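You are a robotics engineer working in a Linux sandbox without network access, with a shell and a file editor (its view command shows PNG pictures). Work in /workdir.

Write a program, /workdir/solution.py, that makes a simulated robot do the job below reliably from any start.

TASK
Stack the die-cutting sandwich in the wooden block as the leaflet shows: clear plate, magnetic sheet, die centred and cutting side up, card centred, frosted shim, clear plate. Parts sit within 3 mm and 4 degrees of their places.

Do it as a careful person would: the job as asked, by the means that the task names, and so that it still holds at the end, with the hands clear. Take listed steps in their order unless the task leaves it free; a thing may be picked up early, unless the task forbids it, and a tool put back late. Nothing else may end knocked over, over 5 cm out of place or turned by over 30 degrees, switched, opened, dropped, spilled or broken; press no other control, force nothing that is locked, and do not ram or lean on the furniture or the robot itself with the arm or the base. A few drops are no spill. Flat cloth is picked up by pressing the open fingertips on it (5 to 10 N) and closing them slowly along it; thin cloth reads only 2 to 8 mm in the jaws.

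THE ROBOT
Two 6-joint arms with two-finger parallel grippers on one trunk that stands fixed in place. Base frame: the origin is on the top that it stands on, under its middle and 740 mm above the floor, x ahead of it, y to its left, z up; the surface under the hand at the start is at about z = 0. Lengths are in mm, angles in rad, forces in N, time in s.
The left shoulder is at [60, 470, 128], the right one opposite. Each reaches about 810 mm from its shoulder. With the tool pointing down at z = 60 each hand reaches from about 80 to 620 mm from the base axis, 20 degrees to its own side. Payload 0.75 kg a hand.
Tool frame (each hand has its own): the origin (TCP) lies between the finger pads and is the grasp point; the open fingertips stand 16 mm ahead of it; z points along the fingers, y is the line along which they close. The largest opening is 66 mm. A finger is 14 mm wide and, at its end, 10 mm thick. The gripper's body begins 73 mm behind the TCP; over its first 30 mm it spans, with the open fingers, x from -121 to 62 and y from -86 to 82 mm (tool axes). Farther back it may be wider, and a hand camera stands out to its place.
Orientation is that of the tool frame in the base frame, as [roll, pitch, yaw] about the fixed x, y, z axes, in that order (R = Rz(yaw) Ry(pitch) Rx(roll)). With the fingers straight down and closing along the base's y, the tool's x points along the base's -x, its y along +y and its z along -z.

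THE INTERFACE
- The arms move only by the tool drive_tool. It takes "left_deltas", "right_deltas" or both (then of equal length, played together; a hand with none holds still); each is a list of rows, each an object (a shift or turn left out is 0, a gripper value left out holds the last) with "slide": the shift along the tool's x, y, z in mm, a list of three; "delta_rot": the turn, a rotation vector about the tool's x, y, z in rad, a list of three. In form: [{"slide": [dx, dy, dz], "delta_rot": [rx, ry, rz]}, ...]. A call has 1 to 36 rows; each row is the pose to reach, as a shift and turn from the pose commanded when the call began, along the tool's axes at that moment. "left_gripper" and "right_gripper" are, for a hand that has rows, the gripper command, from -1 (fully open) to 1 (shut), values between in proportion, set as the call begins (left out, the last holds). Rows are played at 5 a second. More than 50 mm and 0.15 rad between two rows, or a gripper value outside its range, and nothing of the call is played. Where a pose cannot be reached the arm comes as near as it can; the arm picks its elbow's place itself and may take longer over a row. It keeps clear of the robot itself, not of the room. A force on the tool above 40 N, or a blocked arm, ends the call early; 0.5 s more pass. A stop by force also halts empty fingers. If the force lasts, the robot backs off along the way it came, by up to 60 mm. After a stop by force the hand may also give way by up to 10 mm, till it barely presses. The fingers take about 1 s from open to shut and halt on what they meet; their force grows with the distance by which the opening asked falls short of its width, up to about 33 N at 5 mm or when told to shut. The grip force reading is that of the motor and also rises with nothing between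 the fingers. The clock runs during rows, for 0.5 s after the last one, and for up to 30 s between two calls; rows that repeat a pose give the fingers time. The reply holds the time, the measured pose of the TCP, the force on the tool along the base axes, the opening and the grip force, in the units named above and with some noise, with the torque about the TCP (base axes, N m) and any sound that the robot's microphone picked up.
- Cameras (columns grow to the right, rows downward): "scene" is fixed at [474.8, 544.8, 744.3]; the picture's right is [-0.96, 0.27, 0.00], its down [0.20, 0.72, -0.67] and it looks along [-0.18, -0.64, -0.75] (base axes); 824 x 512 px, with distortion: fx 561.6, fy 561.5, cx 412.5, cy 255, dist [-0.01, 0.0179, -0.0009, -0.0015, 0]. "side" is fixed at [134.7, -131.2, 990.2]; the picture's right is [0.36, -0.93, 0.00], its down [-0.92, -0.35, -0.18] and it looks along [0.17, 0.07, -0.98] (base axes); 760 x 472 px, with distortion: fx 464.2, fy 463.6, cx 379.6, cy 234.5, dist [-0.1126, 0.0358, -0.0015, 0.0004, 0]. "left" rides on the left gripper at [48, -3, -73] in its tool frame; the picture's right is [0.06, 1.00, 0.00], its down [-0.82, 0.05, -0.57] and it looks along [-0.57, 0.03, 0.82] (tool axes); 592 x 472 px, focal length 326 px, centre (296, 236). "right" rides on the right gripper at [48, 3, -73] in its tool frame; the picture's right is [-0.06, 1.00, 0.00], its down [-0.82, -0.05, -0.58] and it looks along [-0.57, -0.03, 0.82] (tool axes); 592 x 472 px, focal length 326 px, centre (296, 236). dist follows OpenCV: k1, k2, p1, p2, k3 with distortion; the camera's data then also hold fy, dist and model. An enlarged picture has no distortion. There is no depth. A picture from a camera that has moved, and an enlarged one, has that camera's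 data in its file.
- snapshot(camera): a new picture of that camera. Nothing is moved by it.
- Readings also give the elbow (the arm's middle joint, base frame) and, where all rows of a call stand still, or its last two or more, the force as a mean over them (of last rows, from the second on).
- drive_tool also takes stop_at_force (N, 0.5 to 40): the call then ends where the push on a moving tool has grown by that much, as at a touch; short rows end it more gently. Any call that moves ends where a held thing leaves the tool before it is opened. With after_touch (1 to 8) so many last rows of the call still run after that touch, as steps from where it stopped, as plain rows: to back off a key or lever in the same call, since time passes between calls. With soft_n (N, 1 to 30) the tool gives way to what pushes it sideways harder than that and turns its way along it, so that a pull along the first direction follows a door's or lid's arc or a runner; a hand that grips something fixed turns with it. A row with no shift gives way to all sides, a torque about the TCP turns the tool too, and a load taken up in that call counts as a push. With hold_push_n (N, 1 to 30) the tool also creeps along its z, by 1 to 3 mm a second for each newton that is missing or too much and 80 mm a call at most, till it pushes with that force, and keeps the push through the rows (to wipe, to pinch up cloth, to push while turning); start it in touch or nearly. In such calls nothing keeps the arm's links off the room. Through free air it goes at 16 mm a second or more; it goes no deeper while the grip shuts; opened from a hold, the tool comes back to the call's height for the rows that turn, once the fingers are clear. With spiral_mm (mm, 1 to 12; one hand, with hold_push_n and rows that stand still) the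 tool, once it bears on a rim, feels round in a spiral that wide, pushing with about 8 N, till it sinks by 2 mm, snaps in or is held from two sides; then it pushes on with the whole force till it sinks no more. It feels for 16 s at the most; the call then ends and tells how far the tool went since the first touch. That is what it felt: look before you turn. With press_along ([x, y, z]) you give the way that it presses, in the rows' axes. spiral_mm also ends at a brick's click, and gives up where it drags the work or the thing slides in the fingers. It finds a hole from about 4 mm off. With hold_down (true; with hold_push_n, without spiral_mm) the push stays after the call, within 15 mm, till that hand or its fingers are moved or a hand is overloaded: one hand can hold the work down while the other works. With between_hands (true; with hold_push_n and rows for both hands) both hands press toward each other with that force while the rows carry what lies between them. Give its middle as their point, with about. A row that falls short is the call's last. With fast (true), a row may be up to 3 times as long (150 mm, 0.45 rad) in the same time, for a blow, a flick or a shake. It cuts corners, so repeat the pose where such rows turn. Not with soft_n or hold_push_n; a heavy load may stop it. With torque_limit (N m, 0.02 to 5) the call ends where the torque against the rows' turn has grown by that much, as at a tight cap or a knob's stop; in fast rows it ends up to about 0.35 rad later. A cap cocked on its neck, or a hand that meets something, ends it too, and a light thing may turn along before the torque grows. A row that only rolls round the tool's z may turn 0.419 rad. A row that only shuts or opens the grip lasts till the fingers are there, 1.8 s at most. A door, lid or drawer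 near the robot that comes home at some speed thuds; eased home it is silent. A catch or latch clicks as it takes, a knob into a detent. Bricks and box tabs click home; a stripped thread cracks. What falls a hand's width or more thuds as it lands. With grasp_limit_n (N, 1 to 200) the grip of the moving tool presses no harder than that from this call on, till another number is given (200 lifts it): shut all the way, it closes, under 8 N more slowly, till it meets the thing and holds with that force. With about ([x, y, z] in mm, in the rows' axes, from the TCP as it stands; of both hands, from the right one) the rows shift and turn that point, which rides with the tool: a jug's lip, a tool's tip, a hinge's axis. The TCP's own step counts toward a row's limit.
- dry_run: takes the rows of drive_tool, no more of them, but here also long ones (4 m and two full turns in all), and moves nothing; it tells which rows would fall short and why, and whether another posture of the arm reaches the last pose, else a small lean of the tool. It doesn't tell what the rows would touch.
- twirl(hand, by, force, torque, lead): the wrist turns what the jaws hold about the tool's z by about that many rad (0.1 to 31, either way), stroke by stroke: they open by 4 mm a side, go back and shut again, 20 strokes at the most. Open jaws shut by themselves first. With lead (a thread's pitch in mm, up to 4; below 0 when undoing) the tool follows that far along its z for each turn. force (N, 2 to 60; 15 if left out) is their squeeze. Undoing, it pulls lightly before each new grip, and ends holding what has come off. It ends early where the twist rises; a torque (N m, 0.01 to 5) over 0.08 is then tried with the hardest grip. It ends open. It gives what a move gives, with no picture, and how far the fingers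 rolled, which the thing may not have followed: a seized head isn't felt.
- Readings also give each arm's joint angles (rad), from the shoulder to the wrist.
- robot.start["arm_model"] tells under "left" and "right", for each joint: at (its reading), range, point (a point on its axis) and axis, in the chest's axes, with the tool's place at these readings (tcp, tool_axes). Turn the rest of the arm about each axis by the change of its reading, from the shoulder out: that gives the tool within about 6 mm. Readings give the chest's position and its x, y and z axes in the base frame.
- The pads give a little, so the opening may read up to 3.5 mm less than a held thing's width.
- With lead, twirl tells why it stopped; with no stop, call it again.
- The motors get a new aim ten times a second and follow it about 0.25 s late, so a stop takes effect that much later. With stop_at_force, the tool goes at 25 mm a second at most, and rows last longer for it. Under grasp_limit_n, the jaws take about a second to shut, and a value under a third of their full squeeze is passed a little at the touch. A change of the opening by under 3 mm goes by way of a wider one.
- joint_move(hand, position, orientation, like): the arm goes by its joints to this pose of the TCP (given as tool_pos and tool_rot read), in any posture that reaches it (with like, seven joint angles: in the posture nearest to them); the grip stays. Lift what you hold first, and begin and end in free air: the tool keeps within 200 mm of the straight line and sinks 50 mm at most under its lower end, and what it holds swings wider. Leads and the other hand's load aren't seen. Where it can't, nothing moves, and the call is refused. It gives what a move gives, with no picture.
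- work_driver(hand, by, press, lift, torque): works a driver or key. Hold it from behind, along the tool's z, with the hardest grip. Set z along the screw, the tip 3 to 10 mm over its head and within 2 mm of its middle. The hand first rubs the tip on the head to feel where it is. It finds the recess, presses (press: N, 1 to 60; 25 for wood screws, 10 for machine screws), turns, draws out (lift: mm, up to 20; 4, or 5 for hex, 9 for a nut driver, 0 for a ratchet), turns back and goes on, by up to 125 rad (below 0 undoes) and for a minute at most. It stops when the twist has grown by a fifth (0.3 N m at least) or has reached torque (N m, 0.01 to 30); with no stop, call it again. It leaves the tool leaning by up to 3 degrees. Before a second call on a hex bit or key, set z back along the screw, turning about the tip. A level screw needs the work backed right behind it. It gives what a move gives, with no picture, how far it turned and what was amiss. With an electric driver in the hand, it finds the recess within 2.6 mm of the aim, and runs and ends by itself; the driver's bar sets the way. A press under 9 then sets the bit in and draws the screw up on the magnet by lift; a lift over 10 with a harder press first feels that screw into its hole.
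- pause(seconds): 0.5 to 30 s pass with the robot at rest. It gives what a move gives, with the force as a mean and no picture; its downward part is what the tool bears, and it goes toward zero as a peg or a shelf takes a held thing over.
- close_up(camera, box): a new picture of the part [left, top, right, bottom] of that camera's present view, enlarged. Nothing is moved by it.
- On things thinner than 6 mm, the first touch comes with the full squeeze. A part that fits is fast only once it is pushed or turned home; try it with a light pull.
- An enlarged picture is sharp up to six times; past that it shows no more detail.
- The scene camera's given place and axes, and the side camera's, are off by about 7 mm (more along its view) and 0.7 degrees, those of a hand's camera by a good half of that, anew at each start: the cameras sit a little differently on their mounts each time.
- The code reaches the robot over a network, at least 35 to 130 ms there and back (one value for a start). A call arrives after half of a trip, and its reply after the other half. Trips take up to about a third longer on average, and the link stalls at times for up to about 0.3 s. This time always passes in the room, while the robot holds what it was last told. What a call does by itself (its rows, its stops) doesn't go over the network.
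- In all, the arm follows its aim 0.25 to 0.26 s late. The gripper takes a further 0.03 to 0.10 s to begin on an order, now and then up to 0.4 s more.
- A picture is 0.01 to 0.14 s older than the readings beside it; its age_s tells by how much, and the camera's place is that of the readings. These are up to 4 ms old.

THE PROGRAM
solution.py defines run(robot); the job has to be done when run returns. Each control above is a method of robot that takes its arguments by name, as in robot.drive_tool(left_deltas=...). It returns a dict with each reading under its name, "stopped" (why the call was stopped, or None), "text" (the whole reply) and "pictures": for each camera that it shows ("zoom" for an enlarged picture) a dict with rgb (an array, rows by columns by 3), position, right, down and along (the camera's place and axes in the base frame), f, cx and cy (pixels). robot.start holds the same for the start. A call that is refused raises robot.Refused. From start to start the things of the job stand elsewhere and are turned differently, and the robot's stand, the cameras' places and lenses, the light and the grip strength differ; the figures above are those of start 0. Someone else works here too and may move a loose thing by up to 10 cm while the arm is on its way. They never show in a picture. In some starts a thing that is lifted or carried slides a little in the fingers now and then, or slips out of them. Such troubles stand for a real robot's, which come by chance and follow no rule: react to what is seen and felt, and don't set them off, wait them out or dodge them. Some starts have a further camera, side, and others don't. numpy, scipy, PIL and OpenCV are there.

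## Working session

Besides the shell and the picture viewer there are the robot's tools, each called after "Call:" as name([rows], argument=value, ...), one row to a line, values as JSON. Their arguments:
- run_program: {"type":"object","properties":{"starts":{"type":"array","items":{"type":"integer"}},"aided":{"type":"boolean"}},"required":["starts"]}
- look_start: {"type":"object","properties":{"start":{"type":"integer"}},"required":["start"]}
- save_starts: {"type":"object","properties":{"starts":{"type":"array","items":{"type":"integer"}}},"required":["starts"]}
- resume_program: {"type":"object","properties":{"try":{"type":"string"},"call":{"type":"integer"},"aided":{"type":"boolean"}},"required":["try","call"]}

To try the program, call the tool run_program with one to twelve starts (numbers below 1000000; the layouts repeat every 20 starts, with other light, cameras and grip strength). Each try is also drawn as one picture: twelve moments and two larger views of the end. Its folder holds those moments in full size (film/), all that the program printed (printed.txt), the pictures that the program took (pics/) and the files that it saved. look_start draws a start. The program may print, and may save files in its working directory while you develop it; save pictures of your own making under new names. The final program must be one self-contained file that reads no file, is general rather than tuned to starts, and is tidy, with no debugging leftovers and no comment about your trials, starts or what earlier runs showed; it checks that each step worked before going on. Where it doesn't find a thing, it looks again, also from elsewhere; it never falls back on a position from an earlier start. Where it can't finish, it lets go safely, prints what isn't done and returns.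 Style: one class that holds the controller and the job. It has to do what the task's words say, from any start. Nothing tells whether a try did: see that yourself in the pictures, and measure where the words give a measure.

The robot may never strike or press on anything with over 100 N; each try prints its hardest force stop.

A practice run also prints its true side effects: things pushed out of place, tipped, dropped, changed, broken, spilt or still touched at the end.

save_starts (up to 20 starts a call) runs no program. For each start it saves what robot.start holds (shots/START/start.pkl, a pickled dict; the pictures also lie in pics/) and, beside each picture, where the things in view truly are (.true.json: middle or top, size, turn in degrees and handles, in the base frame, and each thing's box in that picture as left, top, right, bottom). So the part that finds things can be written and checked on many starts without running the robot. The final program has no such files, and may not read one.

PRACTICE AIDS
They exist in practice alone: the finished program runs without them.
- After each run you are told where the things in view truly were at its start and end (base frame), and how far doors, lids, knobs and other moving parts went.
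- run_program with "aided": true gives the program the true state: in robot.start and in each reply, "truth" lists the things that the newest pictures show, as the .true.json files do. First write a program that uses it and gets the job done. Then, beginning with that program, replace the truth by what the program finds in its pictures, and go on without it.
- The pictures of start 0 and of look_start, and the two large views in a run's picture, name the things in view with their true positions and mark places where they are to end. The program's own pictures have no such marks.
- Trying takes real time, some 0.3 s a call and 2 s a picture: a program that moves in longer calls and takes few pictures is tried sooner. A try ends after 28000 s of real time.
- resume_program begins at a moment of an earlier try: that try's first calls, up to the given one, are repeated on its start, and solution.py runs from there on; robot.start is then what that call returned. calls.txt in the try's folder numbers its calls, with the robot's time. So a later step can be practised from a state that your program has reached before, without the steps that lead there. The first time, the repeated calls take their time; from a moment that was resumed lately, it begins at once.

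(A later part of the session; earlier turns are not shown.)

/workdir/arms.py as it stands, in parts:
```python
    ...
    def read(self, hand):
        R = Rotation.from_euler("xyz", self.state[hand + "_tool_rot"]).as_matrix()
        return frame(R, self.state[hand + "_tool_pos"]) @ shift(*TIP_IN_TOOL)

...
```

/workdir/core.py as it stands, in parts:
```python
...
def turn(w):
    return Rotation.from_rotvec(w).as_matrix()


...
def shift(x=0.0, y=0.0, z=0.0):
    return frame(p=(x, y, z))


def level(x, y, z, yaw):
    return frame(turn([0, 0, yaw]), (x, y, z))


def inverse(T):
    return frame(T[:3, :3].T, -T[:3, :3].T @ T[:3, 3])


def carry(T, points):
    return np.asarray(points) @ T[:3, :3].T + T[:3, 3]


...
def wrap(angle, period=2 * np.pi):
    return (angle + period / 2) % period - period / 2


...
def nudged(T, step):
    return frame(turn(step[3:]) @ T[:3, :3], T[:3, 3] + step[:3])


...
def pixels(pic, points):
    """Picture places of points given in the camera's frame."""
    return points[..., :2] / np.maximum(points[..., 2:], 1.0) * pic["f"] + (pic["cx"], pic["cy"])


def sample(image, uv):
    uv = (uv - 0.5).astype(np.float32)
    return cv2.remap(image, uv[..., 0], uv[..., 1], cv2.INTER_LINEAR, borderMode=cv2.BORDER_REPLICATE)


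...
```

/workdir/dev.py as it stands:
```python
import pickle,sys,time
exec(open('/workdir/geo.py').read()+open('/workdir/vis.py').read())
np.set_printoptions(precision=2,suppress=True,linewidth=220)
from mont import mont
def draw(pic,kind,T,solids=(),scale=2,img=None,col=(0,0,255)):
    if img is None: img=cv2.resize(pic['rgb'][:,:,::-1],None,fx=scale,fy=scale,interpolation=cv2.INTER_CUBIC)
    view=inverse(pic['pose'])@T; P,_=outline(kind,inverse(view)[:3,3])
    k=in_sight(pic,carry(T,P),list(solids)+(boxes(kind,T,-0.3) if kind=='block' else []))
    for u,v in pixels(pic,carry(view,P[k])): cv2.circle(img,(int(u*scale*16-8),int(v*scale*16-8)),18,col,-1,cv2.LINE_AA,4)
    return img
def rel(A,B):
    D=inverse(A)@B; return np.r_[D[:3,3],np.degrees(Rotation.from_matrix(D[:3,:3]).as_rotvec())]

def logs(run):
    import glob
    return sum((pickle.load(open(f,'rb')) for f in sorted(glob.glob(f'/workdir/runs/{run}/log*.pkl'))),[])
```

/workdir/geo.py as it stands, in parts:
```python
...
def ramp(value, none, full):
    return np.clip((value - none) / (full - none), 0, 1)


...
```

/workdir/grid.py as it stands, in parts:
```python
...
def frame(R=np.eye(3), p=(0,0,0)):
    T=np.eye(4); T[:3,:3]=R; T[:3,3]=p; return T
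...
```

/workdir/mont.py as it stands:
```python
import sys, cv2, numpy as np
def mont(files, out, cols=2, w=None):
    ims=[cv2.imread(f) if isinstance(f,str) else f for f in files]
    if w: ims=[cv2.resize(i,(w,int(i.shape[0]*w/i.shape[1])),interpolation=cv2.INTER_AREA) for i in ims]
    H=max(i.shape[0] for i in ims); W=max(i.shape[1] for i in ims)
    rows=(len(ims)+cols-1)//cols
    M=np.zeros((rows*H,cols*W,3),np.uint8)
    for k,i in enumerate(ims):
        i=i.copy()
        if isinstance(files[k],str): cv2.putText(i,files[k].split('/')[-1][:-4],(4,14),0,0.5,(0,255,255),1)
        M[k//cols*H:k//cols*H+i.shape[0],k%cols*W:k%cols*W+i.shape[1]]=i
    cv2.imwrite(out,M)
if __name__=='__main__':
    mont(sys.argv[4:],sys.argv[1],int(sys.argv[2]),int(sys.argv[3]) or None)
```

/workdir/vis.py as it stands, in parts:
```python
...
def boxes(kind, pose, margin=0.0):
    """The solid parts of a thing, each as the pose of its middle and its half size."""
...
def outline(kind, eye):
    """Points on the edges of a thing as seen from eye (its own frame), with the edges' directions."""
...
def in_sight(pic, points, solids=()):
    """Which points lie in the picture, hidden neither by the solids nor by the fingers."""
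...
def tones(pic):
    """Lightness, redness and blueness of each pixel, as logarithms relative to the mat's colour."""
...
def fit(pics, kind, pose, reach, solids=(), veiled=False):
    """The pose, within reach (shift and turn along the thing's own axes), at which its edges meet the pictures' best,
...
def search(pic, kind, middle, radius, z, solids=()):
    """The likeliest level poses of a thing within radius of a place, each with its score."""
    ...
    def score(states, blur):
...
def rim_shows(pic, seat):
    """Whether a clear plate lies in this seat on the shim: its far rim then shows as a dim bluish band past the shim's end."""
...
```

```bash
cd /workdir && cat > t27.py <<'P'
from dev import *
import glob
rows=[]
for r in sorted(glob.glob('runs/033*')):
    L=logs(r[5:]); n=0
    for j,l in enumerate(L):
        if len(l['pics'])==2 and l['who'].endswith('view') and n<2:
            n+=1; pic=l['pics'][1]; B=l['poses']['block']; B=frame(Rotation.from_matrix(B[:3,:3]).as_matrix(),B[:3,3])
            B,s=fit(l['pics'][:1],'block',B,(4,4,0,0,0,0.03))
            seat=B@shift(z=34)
            places = np.mgrid[66:82:0.5, -18:19:2, 3:4][..., 0].transpose(1, 2, 0)
            if (inverse(seat) @ pic["pose"])[0, 3] > 0: places = places * (-1, 1, 1)
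            t=sample(tones(pic), pixels(pic, carry(inverse(pic["pose"]), carry(seat,places)))).mean(1)
            print(r[9:],j,round(s,2),rim_shows(pic,seat),t[0])
            for c in (0,1,2): print('    ',' '.join('%3d'%v for v in 100*(t[8:,c]-t[0,c])))
print('    ',' '.join('%3d'%v for v in np.arange(70,82,0.5)))
P
python t27.py
```

```text
start11 54 0.79 True [0.31 0.54 0.24]
       1   1   2   8  10  -3 -18 -25 -28 -27 -25 -24 -35 -51 -52 -43 -33 -25 -18 -13 -11 -11 -11 -11
       2   2   1   1   0  -1  -6 -10 -11 -11 -11  -9   0  18  32  35  34  33  31  30  30  30  30  30
      -1  -1  -1  -1   0   0   0   1   1   1   1   0  -4 -20 -38 -46 -47 -46 -45 -44 -43 -44 -44 -44
start12 71 0.89 True [0.39 0.54 0.26]
       3   9   7 -18 -35 -26 -32 -32 -31 -29 -28 -30 -50 -65 -62 -54 -42 -33 -27 -22 -16 -13 -14 -14
       0   0   0   0  -5  -9 -11 -11 -11 -11 -10  -8   2  20  29  30  30  30  30  30  28  28  28  28
       0   0   0   0   0   1   2   1   2   2   2   0  -7 -25 -38 -43 -44 -45 -46 -44 -41 -41 -41 -41
start12 86 0.42 False [0.13 0.54 0.22]
      -4  -6  -7  -5  -5  -7  -8  -8  -8  -9 -10 -11 -10  -8 -10 -13 -13 -11  -7  -5  -5  -4  -1   2
       2   2   3   3   3   3   3   4   5   5   5   5   5   6   6   7   7   8   8   8   8   9   9   9
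      -2  -3  -4  -4  -5  -5  -5  -5  -6  -7  -7  -7  -7  -8  -8  -9 -10 -10 -10 -11 -11 -12 -12 -11
start17 45 0.85 False [0.18 0.54 0.26]
       1   1   1   1   1   3  10   9  -7 -23 -24 -22 -21 -22 -33 -48 -42 -35 -26 -17 -12 -11 -10 -10
       1   1   2   2   2   2   1   0  -5  -9 -10 -10 -10  -8   0  18  29  31  31  29  29  29  29  29
      -1  -1  -1  -1  -1  -1   0   0   0   0   0   0   0   0  -6 -24 -40 -46 -45 -43 -42 -42 -43 -43
start17 46 0.81 False [0.37 0.54 0.27]
       0   0   0   1   1   1   3  10   5 -16 -21 -19 -18 -26 -49 -45 -31 -18  -6  -1  -1  -1   0   0
       1   1   1   2   2   2   2   0  -2  -8 -10 -10  -9  -3  14  28  31  29  27  26  26  26  26  26
      -1  -1  -1  -1  -1  -2  -1   0   0   0   0   1   0  -3 -20 -39 -45 -43 -38 -36 -36 -36 -36 -36
start19 51 0.93 True [0.32 0.56 0.25]
       0   0   0   1   7  -5 -39 -44 -41 -39 -37 -43 -72 -77 -73 -63 -47 -38 -31 -23 -19 -19 -19 -19
       1   1   1   1   0  -3  -9 -10 -10 -10  -9  -4   9  25  30  32  31  31  31  30  30  30  30  30
       0   0   0   0   0   0   0   0   0   0   0  -3 -16 -33 -41 -44 -44 -46 -46 -44 -43 -43 -43 -43
start4 61 0.77 True [0.26 0.54 0.25]
       0   0   0   0   0   2  -4 -54 -102 -84 -67 -73 -73 -71 -68 -69 -78 -68 -56 -45 -41 -40 -40 -40
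       1   1   0   0   0   0   1   7  15   8   0  -4  -5  -5  -4   1  18  31  34  33  32  32  33  33
       0   0   0   0   0   0  -1  -6 -14  -9  -3  -2  -2  -2  -3  -7 -23 -41 -46 -43 -43 -43 -43 -44
start5 54 0.7 True [0.32 0.53 0.26]
       0   0   0   2   2 -17 -43 -48 -48 -47 -46 -58 -75 -76 -75 -64 -49 -38 -30 -22 -17 -17 -17 -17
       0   1   1   0  -1  -5 -10 -11 -10 -10  -9  -1  15  26  30  32  32  32  31  30  29  29  29  29
       0   0   0   0   0   0   1   1   1   1   0  -5 -20 -36 -44 -46 -46 -46 -45 -43 -42 -42 -42 -42
start8 56 0.89 True [0.29 0.52 0.25]
       0   0   0   0   3   1 -19 -55 -69 -67 -66 -66 -76 -95 -97 -81 -61 -48 -36 -26 -23 -22 -21 -21
       0   0   0   0   0   0  -2  -6  -8  -7  -7  -5   2  20  33  36  35  34  32  31  31  31  31  31
       0   0   0   0   0   0   0   0   0  -1  -1  -2  -7 -22 -41 -48 -48 -48 -47 -46 -46 -46 -46 -46
      70  70  71  71  72  72  73  73  74  74  75  75  76  76  77  77  78  78  79  79  80  80  81  81
```

```bash
cd /workdir && cp vis.py vis_v4.py && cp tail.py tail_v4.py && cp arms.py arms_v4.py && cp head.py head_v4.py && cat > die.py <<'P'
def band_passed(image):
    return cv2.GaussianBlur(image, (0, 0), 0.7) - cv2.GaussianBlur(image, (0, 0), 3.0)


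@functools.cache
def die_pattern(yaw):
    """The die's scallops and snowflake, one arm of which lies along y before the turn, at a pixel to the millimetre."""
    places = (np.arange(-34, 35)[:, None] + 1j * np.arange(-34, 35)) * np.exp(-1j * yaw)
    arm, lobe = (np.abs(places) * np.exp(1j * np.abs(wrap(np.angle(places) - np.pi / 2, np.pi / count))) for count in (3, 9))
    branch = (arm - 8.5) * np.exp(-0.84j)
    slot = np.minimum(np.abs(arm - np.clip(arm.real, 0, 14.6)), np.abs(branch - np.clip(branch.real, 0, 5))) - 1.15
    inside = np.maximum(3.3 - np.abs(lobe - 17.7), 18 - np.abs(places))
    pattern = band_passed(np.float32(ramp(np.minimum(slot, inside), -0.5, 0.5)))[10:-10, 10:-10] * DIE_DISC
    return pattern / np.linalg.norm(pattern)


def die_patch(pic, pose, span):
    """The fine detail of the picture's tones, laid on the plane of a die's face."""
    places = np.mgrid[-span:span + 1, -span:span + 1, 1.2:2][..., 0].transpose(1, 2, 0)
    return band_passed(sample(tones(pic), pixels(pic, carry(inverse(pic["pose"]) @ pose, places))))


def die_near(pic, pose, radius, yaws=12):
    """How well, at best, some blend of the tones matches the die's pattern in the plane of a pose, and at which pose."""
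    channels = cv2.split(die_patch(pic, pose, radius + 24))
    spread = np.array([[cv2.matchTemplate(a * b, DIE_DISC, cv2.TM_CCORR) for a in channels] for b in channels])
    weights = np.linalg.inv(spread.transpose(2, 3, 0, 1) + 0.5 * np.eye(3))
    yaws = (np.arange(yaws) / yaws - 0.5) * np.pi / 3
    met = np.array([[cv2.matchTemplate(channel, die_pattern(yaw), cv2.TM_CCORR) for channel in channels] for yaw in yaws])
    scores = np.einsum("kixy,xyij,kjxy->kxy", met, weights, met)
    k, x, y = np.unravel_index(np.argmax(scores), scores.shape)
    return scores.max(), pose @ level(x - radius, y - radius, 0, yaws[k])


def fit_die(pics, pose, reach):
    """As fit, but by the die's pattern."""
    pose, free = die_near(pics[0], pose, int(reach[0]))[1], np.eye(6)[np.nonzero(reach)] * (1, 1, 1, 0.05, 0.05, 0.05)
    pattern = die_pattern(0.0)[DIE_DISC > 0]

    def misfit(step):
        patches = [die_patch(pic, pose @ nudged(np.eye(4), step @ free), 24)[DIE_DISC > 0] for pic in pics]
        return np.concatenate([pattern - A @ np.linalg.solve(A.T @ A + 0.5 * np.eye(3), A.T @ pattern) for A in patches])

    step = np.zeros(len(free))
    for _ in range(8):
        J = np.array([misfit(step + 0.2 * e) - misfit(step - 0.2 * e) for e in np.eye(len(free))]).T / 0.4
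        step -= np.linalg.solve(J.T @ J + 1e-4 * np.eye(len(free)), J.T @ misfit(step))
    return pose @ nudged(np.eye(4), step @ free), 1 - (misfit(step) ** 2).sum() / len(pics)
P
cat > t28.py <<'P'
from dev import *
import functools,glob
DIE_DISC = np.float32(np.hypot(*np.mgrid[-24:25, -24:25]) < 24.5)
exec(open('die.py').read())
for r in sorted(glob.glob('runs/033*'))+sorted(glob.glob('runs/032*')):
    L=logs(r[5:]); n=0; out=[]
    for j,l in enumerate(L):
        th=[t for t in l['things'] or [] if t['name'].endswith('die')]; b=l['board']
        if not th or not b or not l['pics'][0]['sure'] or th[0]['tilt']>3: continue
        W=inverse(level(*b['centre'][:2],9,wrap(np.radians(b['yaw']),np.pi/2))); c=carry(W,th[0]['centre']); pic=l['pics'][0]
        if l['held']=='die': p=l['tip']@l['hold']
        elif np.linalg.norm(c[:2]-l['poses']['die'][:2,3])<8 and abs(c[2]-1-l['poses']['die'][2,3])<2: p=l['poses']['die']
        else: continue
        if c[2]>25 and l['poses']['card'][2,3]>25 or l['held']not in(None,'die'): continue
        P=carry(p,outline('die',0)[0]); d=np.linalg.norm(pic['pose'][:3,3]-c)
        if in_sight(pic,P).mean()<0.9 or d>240: continue
        t=time.time(); q,s=fit_die([pic],p,(8,8,0,0,0,1)); t=time.time()-t; q0,s0=fit([pic],'die',p,(8,8,0,0,0,.1))
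        junk=max(die_near(pic,shift(*v)@p,25)[0] for v in ((70,0,0),(-70,0,0),(0,70,0),(0,-70,0)))
        out.append('%d%s d%d %.2f(%.2f) j%.2f %s'%(j,'H'*(l['held']=='die') or 'S'*int(c[2]>25),d,s,s0,junk,(q[:2,3]-q0[:2,3]).round(1)))
        if len(out)>=9: break
    print(r[5:],' | '.join(out))
print(t)
P
python t28.py
```

```text
033_start11 15 d157 0.91(0.69) j0.07 [ 0.6 -0. ] | 16 d143 0.91(0.71) j0.07 [ 0.5 -0.3] | 17 d101 0.90(0.83) j0.08 [ 0.4 -0.2] | 24S d180 0.71(0.82) j0.09 [ 0.1 -0.3] | 25S d122 0.78(0.81) j0.07 [ 0.4 -0.2] | 26S d104 0.79(0.84) j0.08 [ 0.4 -0.1] | 27H d92 0.82(0.85) j0.08 [ 0.6 -0.1] | 28H d91 0.82(0.87) j0.08 [ 0.6 -0.1] | 29H d92 0.66(0.92) j0.07 [ 0.1 -0.4]
033_start12 16 d168 0.92(0.72) j0.08 [ 0.3 -0.4] | 17 d149 0.91(0.81) j0.07 [ 0.4 -0.2] | 18 d119 0.90(0.87) j0.07 [ 0.3 -0.1] | 25S d196 0.75(0.91) j0.08 [0.1 0. ] | 30H d106 0.76(0.96) j0.08 [ 0.3 -0. ] | 40S d194 0.65(0.88) j0.08 [ 0.  -0.1]
033_start14 
033_start15 
033_start16 15 d161 0.89(0.54) j0.07 [-0.  -0.8] | 17 d177 0.84(0.46) j0.09 [ 0.  -0.7] | 19 d171 0.79(0.37) j0.08 [-0.8 -0.6] | 20 d185 0.77(0.46) j0.07 [ 0.3 -0.7] | 35 d193 0.86(0.47) j0.08 [-0.6 -0.4] | 36 d178 0.78(0.54) j0.08 [ 0.4 -0.6]
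033_start17 15 d167 0.92(0.77) j0.07 [0.4 0.2] | 16 d144 0.92(0.80) j0.08 [ 0.5 -0.2] | 17 d114 0.91(0.83) j0.07 [ 0.5 -0.1] | 21S d192 0.63(0.83) j0.08 [-0.2 -0.3]
033_start19 15 d164 0.93(0.90) j0.08 [ 0.2 -0.1] | 16 d142 0.93(0.91) j0.07 [ 0.1 -0. ] | 17 d112 0.91(0.94) j0.07 [ 0.1 -0. ] | 21S d190 0.82(0.91) j0.07 [ 0.1 -0.2] | 22S d132 0.88(0.98) j0.07 [ 0.1 -0. ] | 23S d113 0.88(0.97) j0.07 [ 0. -0.] | 24H d102 0.84(0.99) j0.07 [ 0.2 -0.1] | 25H d102 0.85(0.96) j0.06 [ 0.3 -0.2] | 26H d102 0.85(0.99) j0.07 [ 0.2 -0.1]
033_start4 19 d158 0.92(0.67) j0.07 [ 0.5 -0.2] | 20 d137 0.91(0.83) j0.06 [0.4 0.1] | 21 d107 0.89(0.87) j0.07 [0.4 0.1] | 28S d183 0.72(0.90) j0.08 [-0.  -0.2] | 29S d129 0.74(0.95) j0.08 [-0.1 -0.1] | 30S d108 0.75(0.96) j0.08 [-0.1 -0.1] | 31H d97 0.83(0.97) j0.07 [ 0.2 -0.1] | 32H d96 0.83(0.99) j0.08 [ 0.2 -0.1] | 33H d96 0.82(0.98) j0.07 [0.1 0. ]
033_start5 18 d159 0.91(0.72) j0.08 [ 0.6 -0.1] | 19 d140 0.91(0.78) j0.08 [ 0.3 -0.4] | 20 d108 0.91(0.85) j0.07 [ 0.4 -0.2]
033_start8 0 d216 0.86(0.59) j0.09 [-0.1 -0.3] | 23 d161 0.91(0.75) j0.08 [ 0.  -0.4] | 24 d143 0.90(0.77) j0.07 [ 0.4 -0.3] | 25 d111 0.88(0.83) j0.09 [ 0.4 -0.1] | 29S d186 0.69(0.88) j0.08 [-0.3 -0.1]
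033_start9 
032_start10 
032_start2 46 d199 0.87(0.54) j0.07 [-0.6  0.3]
032_start3 
0.14905047416687012
```

```bash
cd /workdir && cat > t29.py <<'P'
from dev import *
import functools,glob
DIE_DISC = np.float32(np.hypot(*np.mgrid[-24:25, -24:25]) < 24.5)
exec(open('die.py').read())
for r in sorted(glob.glob('runs/033*')):
    L=logs(r[5:]); out=[]
    for j,l in enumerate(L):
        if l['held']!='die': continue
        pic=l['pics'][0]; p=l['tip']@l['hold']
        q,s=fit_die([pic],p,(8,8,1,1,1,1)); q0,s0=fit_die([pic],p,(8,8,0,0,0,1))
        th=[t for t in l['things'] or [] if t['name'].endswith('die')]; b=l['board']
        W=inverse(level(*b['centre'][:2],9,wrap(np.radians(b['yaw']),np.pi/2))); c=carry(W,th[0]['centre']) if th else np.zeros(3)
        print(r[9:],j,pic['sure'],'%.2f %.2f'%(s,s0),rel(inverse(l['hold'])@np.eye(4)@l['hold'],inverse(p)@q).round(1),'z true-fit %.1f'%(c[2]-1-q[2,3]), 'tilt',th[0]['tilt'] if th else '')
        out.append(j)
        if len(out)>=4: break
P
python t29.py
```

```text
start11 18 True 0.84 0.83 [ 0.1  0.9 -1.2  1.8 -0.5  0.1] z true-fit 1.0 tilt 3
start11 19 True 0.84 0.83 [ 0.2  1.1 -1.   1.2 -0.5 -0.2] z true-fit 1.3 tilt 0
start11 20 True 0.73 0.72 [ 0.   0.  -0.7  0.7 -1.4 -0.1] z true-fit 0.6 tilt 3
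start11 21 True 0.85 0.84 [ 0.   0.1 -0.9  1.2 -0.5  0.2] z true-fit 0.8 tilt 2
start12 19 False 0.82 0.81 [ 0.1  1.2 -1.2  0.7 -0.5 -0.3] z true-fit 2.2 tilt 2
start12 20 False 0.82 0.80 [ 0.1  1.  -1.2  0.7 -0.5 -0.2] z true-fit 2.0 tilt 1
start12 21 False 0.81 0.79 [ 0.2  1.2 -1.6  1.3 -0.6 -0.2] z true-fit 2.2 tilt 1
start12 22 False 0.82 0.81 [ 0.1  1.  -1.3  1.1 -0.7 -0.3] z true-fit 2.1 tilt 2
start17 18 False 0.84 0.82 [ 0.4  2.1 -1.8  1.9 -0.5  0.2] z true-fit 2.3 tilt 2
start17 19 True 0.83 0.81 [ 0.2  1.6 -1.8  2.  -0.9  0.1] z true-fit 1.7 tilt 0
start17 20 True 0.79 0.78 [ 0.2  1.3 -1.3  1.1  0.   0.1] z true-fit 1.7 tilt 0
start19 18 True 0.86 0.42 [ 0.3  1.4 -8.4  1.2 -0.2  0. ] z true-fit 2.0 tilt 3
start19 19 True 0.85 0.46 [ 1.3  4.1 -7.7  0.5  0.2  0.4] z true-fit 1.8 tilt 0
start19 20 True 0.85 0.49 [ 1.3  4.2 -8.1  1.1  0.   0. ] z true-fit 2.0 tilt 1
start19 24 True 0.86 0.84 [ 0.3  1.3 -1.6  1.  -0.4 -0.2] z true-fit 2.0 tilt 2
start4 22 True 0.84 0.83 [-0.2  0.7 -1.3  0.4  0.4  0.6] z true-fit 1.0 tilt 4
start4 23 True 0.84 0.82 [-0.4  1.  -1.7  0.6  0.3  0.3] z true-fit 1.5 tilt 3
start4 24 False 0.67 0.66 [-0.2  0.5 -1.2  1.1  0.2  0.2] z true-fit 0.7 tilt 2
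start4 25 True 0.82 0.81 [-0.2  0.7 -1.1 -0.   0.4  0.3] z true-fit 1.1 tilt 2
start5 21 True 0.81 0.80 [ 0.   0.4 -0.9 -0.1 -0.8 -0. ] z true-fit 0.8 tilt 3
start5 22 True 0.82 0.81 [ 0.2  0.5 -0.8  0.  -0.8 -0.1] z true-fit 1.5 tilt 1
start5 23 True 0.82 0.80 [ 0.2  0.6 -1.  -0.1  0.3 -0. ] z true-fit 1.4 tilt 1
start8 26 True 0.85 0.83 [ 0.2  1.2 -1.3  0.9 -0.3  0.2] z true-fit 1.5 tilt 3
start8 27 True 0.85 0.83 [ 0.2  0.8 -1.5  0.9  0.3  0.2] z true-fit 1.4 tilt 1
start8 28 True 0.83 0.81 [ 0.2  0.8 -1.3  1.   0.8  0.4] z true-fit 1.1 tilt 1
```

```bash
cd /workdir && sed -i 's/np.arange(-34, 35)) \* np.exp(-1j \* yaw)/np.arange(-34, 35)) * np.exp(-1j * yaw) * 1.013/' die.py && cat >> die.py <<'P'


def hunt_die(pic, middle, radius, screens):
    """The likeliest poses, level or leaning, of the die within radius of a place, each with its score."""
    eye = pic["pose"][:3, 3]
    tilts = [turn(angle * np.array([np.cos(way), np.sin(way), 0])) for angle, count in ((0, 1), (0.4, 6), (0.8, 12))
             for way in np.arange(count) * 2 * np.pi / count]
    spots = [pose[:3, 3] for _, pose in search(pic, "die", middle, radius, 14, screens)]
    spots.append(die_near(pic, level(*middle[:2], 14, 0), radius, 6)[1][:3, 3])
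    return [max((die_near(pic, frame(tilt, spot + (eye - spot) * (z - 14) / (eye[2] - 14)), 9, 6) for z in (2, 16, 30) for tilt in tilts),
                key=lambda option: option[0]) for spot in spots]
P
cat > t30.py <<'P'
from dev import *
import functools,glob
DIE_DISC = np.float32(np.hypot(*np.mgrid[-24:25, -24:25]) < 24.5)
exec(open('die.py').read())
for r in sys.argv[1:]:
    L=logs(r); n=0
    for j,l in enumerate(L):
        th=[t for t in l['things'] or [] if t['name'].endswith('die')]; b=l['board']; pic=l['pics'][0]
        if not th or not b or l['held'] or 'seek' not in l['who'] or not pic['sure']: continue
        W=inverse(level(*b['centre'][:2],9,wrap(np.radians(b['yaw']),np.pi/2))); c=carry(W,th[0]['centre'])
        if np.linalg.norm(c-(75,60,9))<5 and r!='033_start16': continue
        vis=in_sight(pic,c+np.mgrid[-15:16:10,-15:16:10,0:1].reshape(3,-1).T,boxes('block',l['poses']['block'],-3)).mean()
        mid=carry(l['tip'],(-30,0,0))
        if vis<0.5 or np.linalg.norm((mid-c)[:2])>130: continue
        t=time.time(); F=hunt_die(pic,mid,130,[]); t=time.time()-t
        s,p=max(F,key=lambda o:o[0]); q,s2=fit_die([pic],p,(2,2,2,1,1,1))
        print(r,j,'vis %.1f'%vis,[round(float(s),2) for s,_ in F],'%.2f'%s2,(q[:3,3]+(0,0,1)-c).round(1),'tilt %.0f'%np.degrees(np.arccos(q[2,2])),th[0]['tilt'],'%.1fs'%t)
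        n+=1
        if n>=12: break
P
python t30.py 032_start10 033_start16; python t29.py | awk 'NR%3==1'
```

```text
032_start10 127 vis 0.9 [0.52, 0.09, 0.08, 0.08, 0.51] 0.75 [1.4 2.6 4.5] tilt 30 29 20.2s
032_start10 131 vis 0.9 [0.45, 0.07, 0.12, 0.07, 0.48] 0.65 [-1.3 -1.   5.8] tilt 28 29 20.2s
032_start10 132 vis 0.9 [0.46, 0.07, 0.07, 0.07, 0.43] 0.70 [-0.6  2.2  7. ] tilt 29 29 20.4s
032_start10 134 vis 0.9 [0.29, 0.06, 0.1, 0.08, 0.1] 0.45 [-3.2 -3.7  7.1] tilt 27 29 20.2s
032_start10 135 vis 0.9 [0.22, 0.03, 0.08, 0.07, 0.22] 0.43 [-2.8  4.   6. ] tilt 27 29 20.1s
032_start10 140 vis 0.9 [0.43, 0.06, 0.08, 0.08, 0.41] 0.58 [ 0.4 -2.4  4.3] tilt 29 29 20.1s
032_start10 142 vis 0.9 [0.51, 0.08, 0.11, 0.08, 0.48] 0.60 [ 1.  -0.8  2.5] tilt 30 29 20.1s
032_start10 145 vis 0.6 [0.26, 0.04, 0.08, 0.05, 0.29] 0.41 [-0.8  0.3  3.6] tilt 29 29 20.2s
032_start10 147 vis 0.9 [0.46, 0.09, 0.07, 0.08, 0.49] 0.73 [-0.2  1.2  3.6] tilt 28 29 20.2s
033_start16 17 vis 1.0 [0.69, 0.09, 0.09, 0.06, 0.69] 0.85 [-2.4  0.2  2.8] tilt 1 0 20.2s
033_start16 19 vis 1.0 [0.72, 0.07, 0.08, 0.08, 0.72] 0.81 [1.2 1.4 4.3] tilt 1 0 20.1s
033_start16 20 vis 1.0 [0.68, 0.07, 0.06, 0.09, 0.68] 0.78 [0.1 2.9 4. ] tilt 0 0 20.1s
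033_start16 24 vis 0.9 [0.6, 0.07, 0.07, 0.1, 0.6] 0.67 [-0.2  2.4  4.1] tilt 0 0 20.1s
033_start16 31 vis 1.0 [0.62, 0.08, 0.07, 0.06, 0.62] 0.71 [-1.6 -2.3  3.3] tilt 2 0 20.1s
033_start16 35 vis 1.0 [0.76, 0.11, 0.07, 0.09, 0.75] 0.86 [-1.4  0.8  1.2] tilt 1 0 20.3s
033_start16 36 vis 1.0 [0.68, 0.1, 0.06, 0.07, 0.68] 0.79 [-1.7 -0.5  2.8] tilt 0 0 20.1s
033_start16 39 vis 0.9 [0.55, 0.08, 0.04, 0.07, 0.55] 0.63 [-1.2  1.8  1.5] tilt 3 0 20.2s
start11 18 True 0.84 0.83 [ 0.   0.4 -0.2  2.  -0.5  0.1] z true-fit 0.0 tilt 3
start11 21 True 0.85 0.84 [-0.  -0.3 -0.2  1.7 -0.6  0.2] z true-fit 0.2 tilt 2
start12 21 False 0.80 0.80 [ 0.1  0.8 -0.8  1.3 -0.7 -0.3] z true-fit 1.4 tilt 1
start17 19 True 0.82 0.81 [ 0.1  1.  -0.8  1.8 -0.8  0.1] z true-fit 0.8 tilt 0
start19 19 True 0.86 0.54 [ 1.2  3.7 -7.   1.1  0.3  0.5] z true-fit 1.0 tilt 0
start4 22 True 0.84 0.83 [-0.   0.2 -0.3  1.1 -0.2  0.2] z true-fit 0.0 tilt 4
start4 25 True 0.82 0.82 [-0.   0.1 -0.1  0.5  0.2  0.1] z true-fit 0.1 tilt 2
start5 23 True 0.81 0.81 [ 0.1  0.2 -0.  -0.3  0.4  0. ] z true-fit 0.4 tilt 1
start8 28 True 0.83 0.82 [ 0.2  0.5 -0.6  1.1  0.8  0.3] z true-fit 0.4 tilt 1
```

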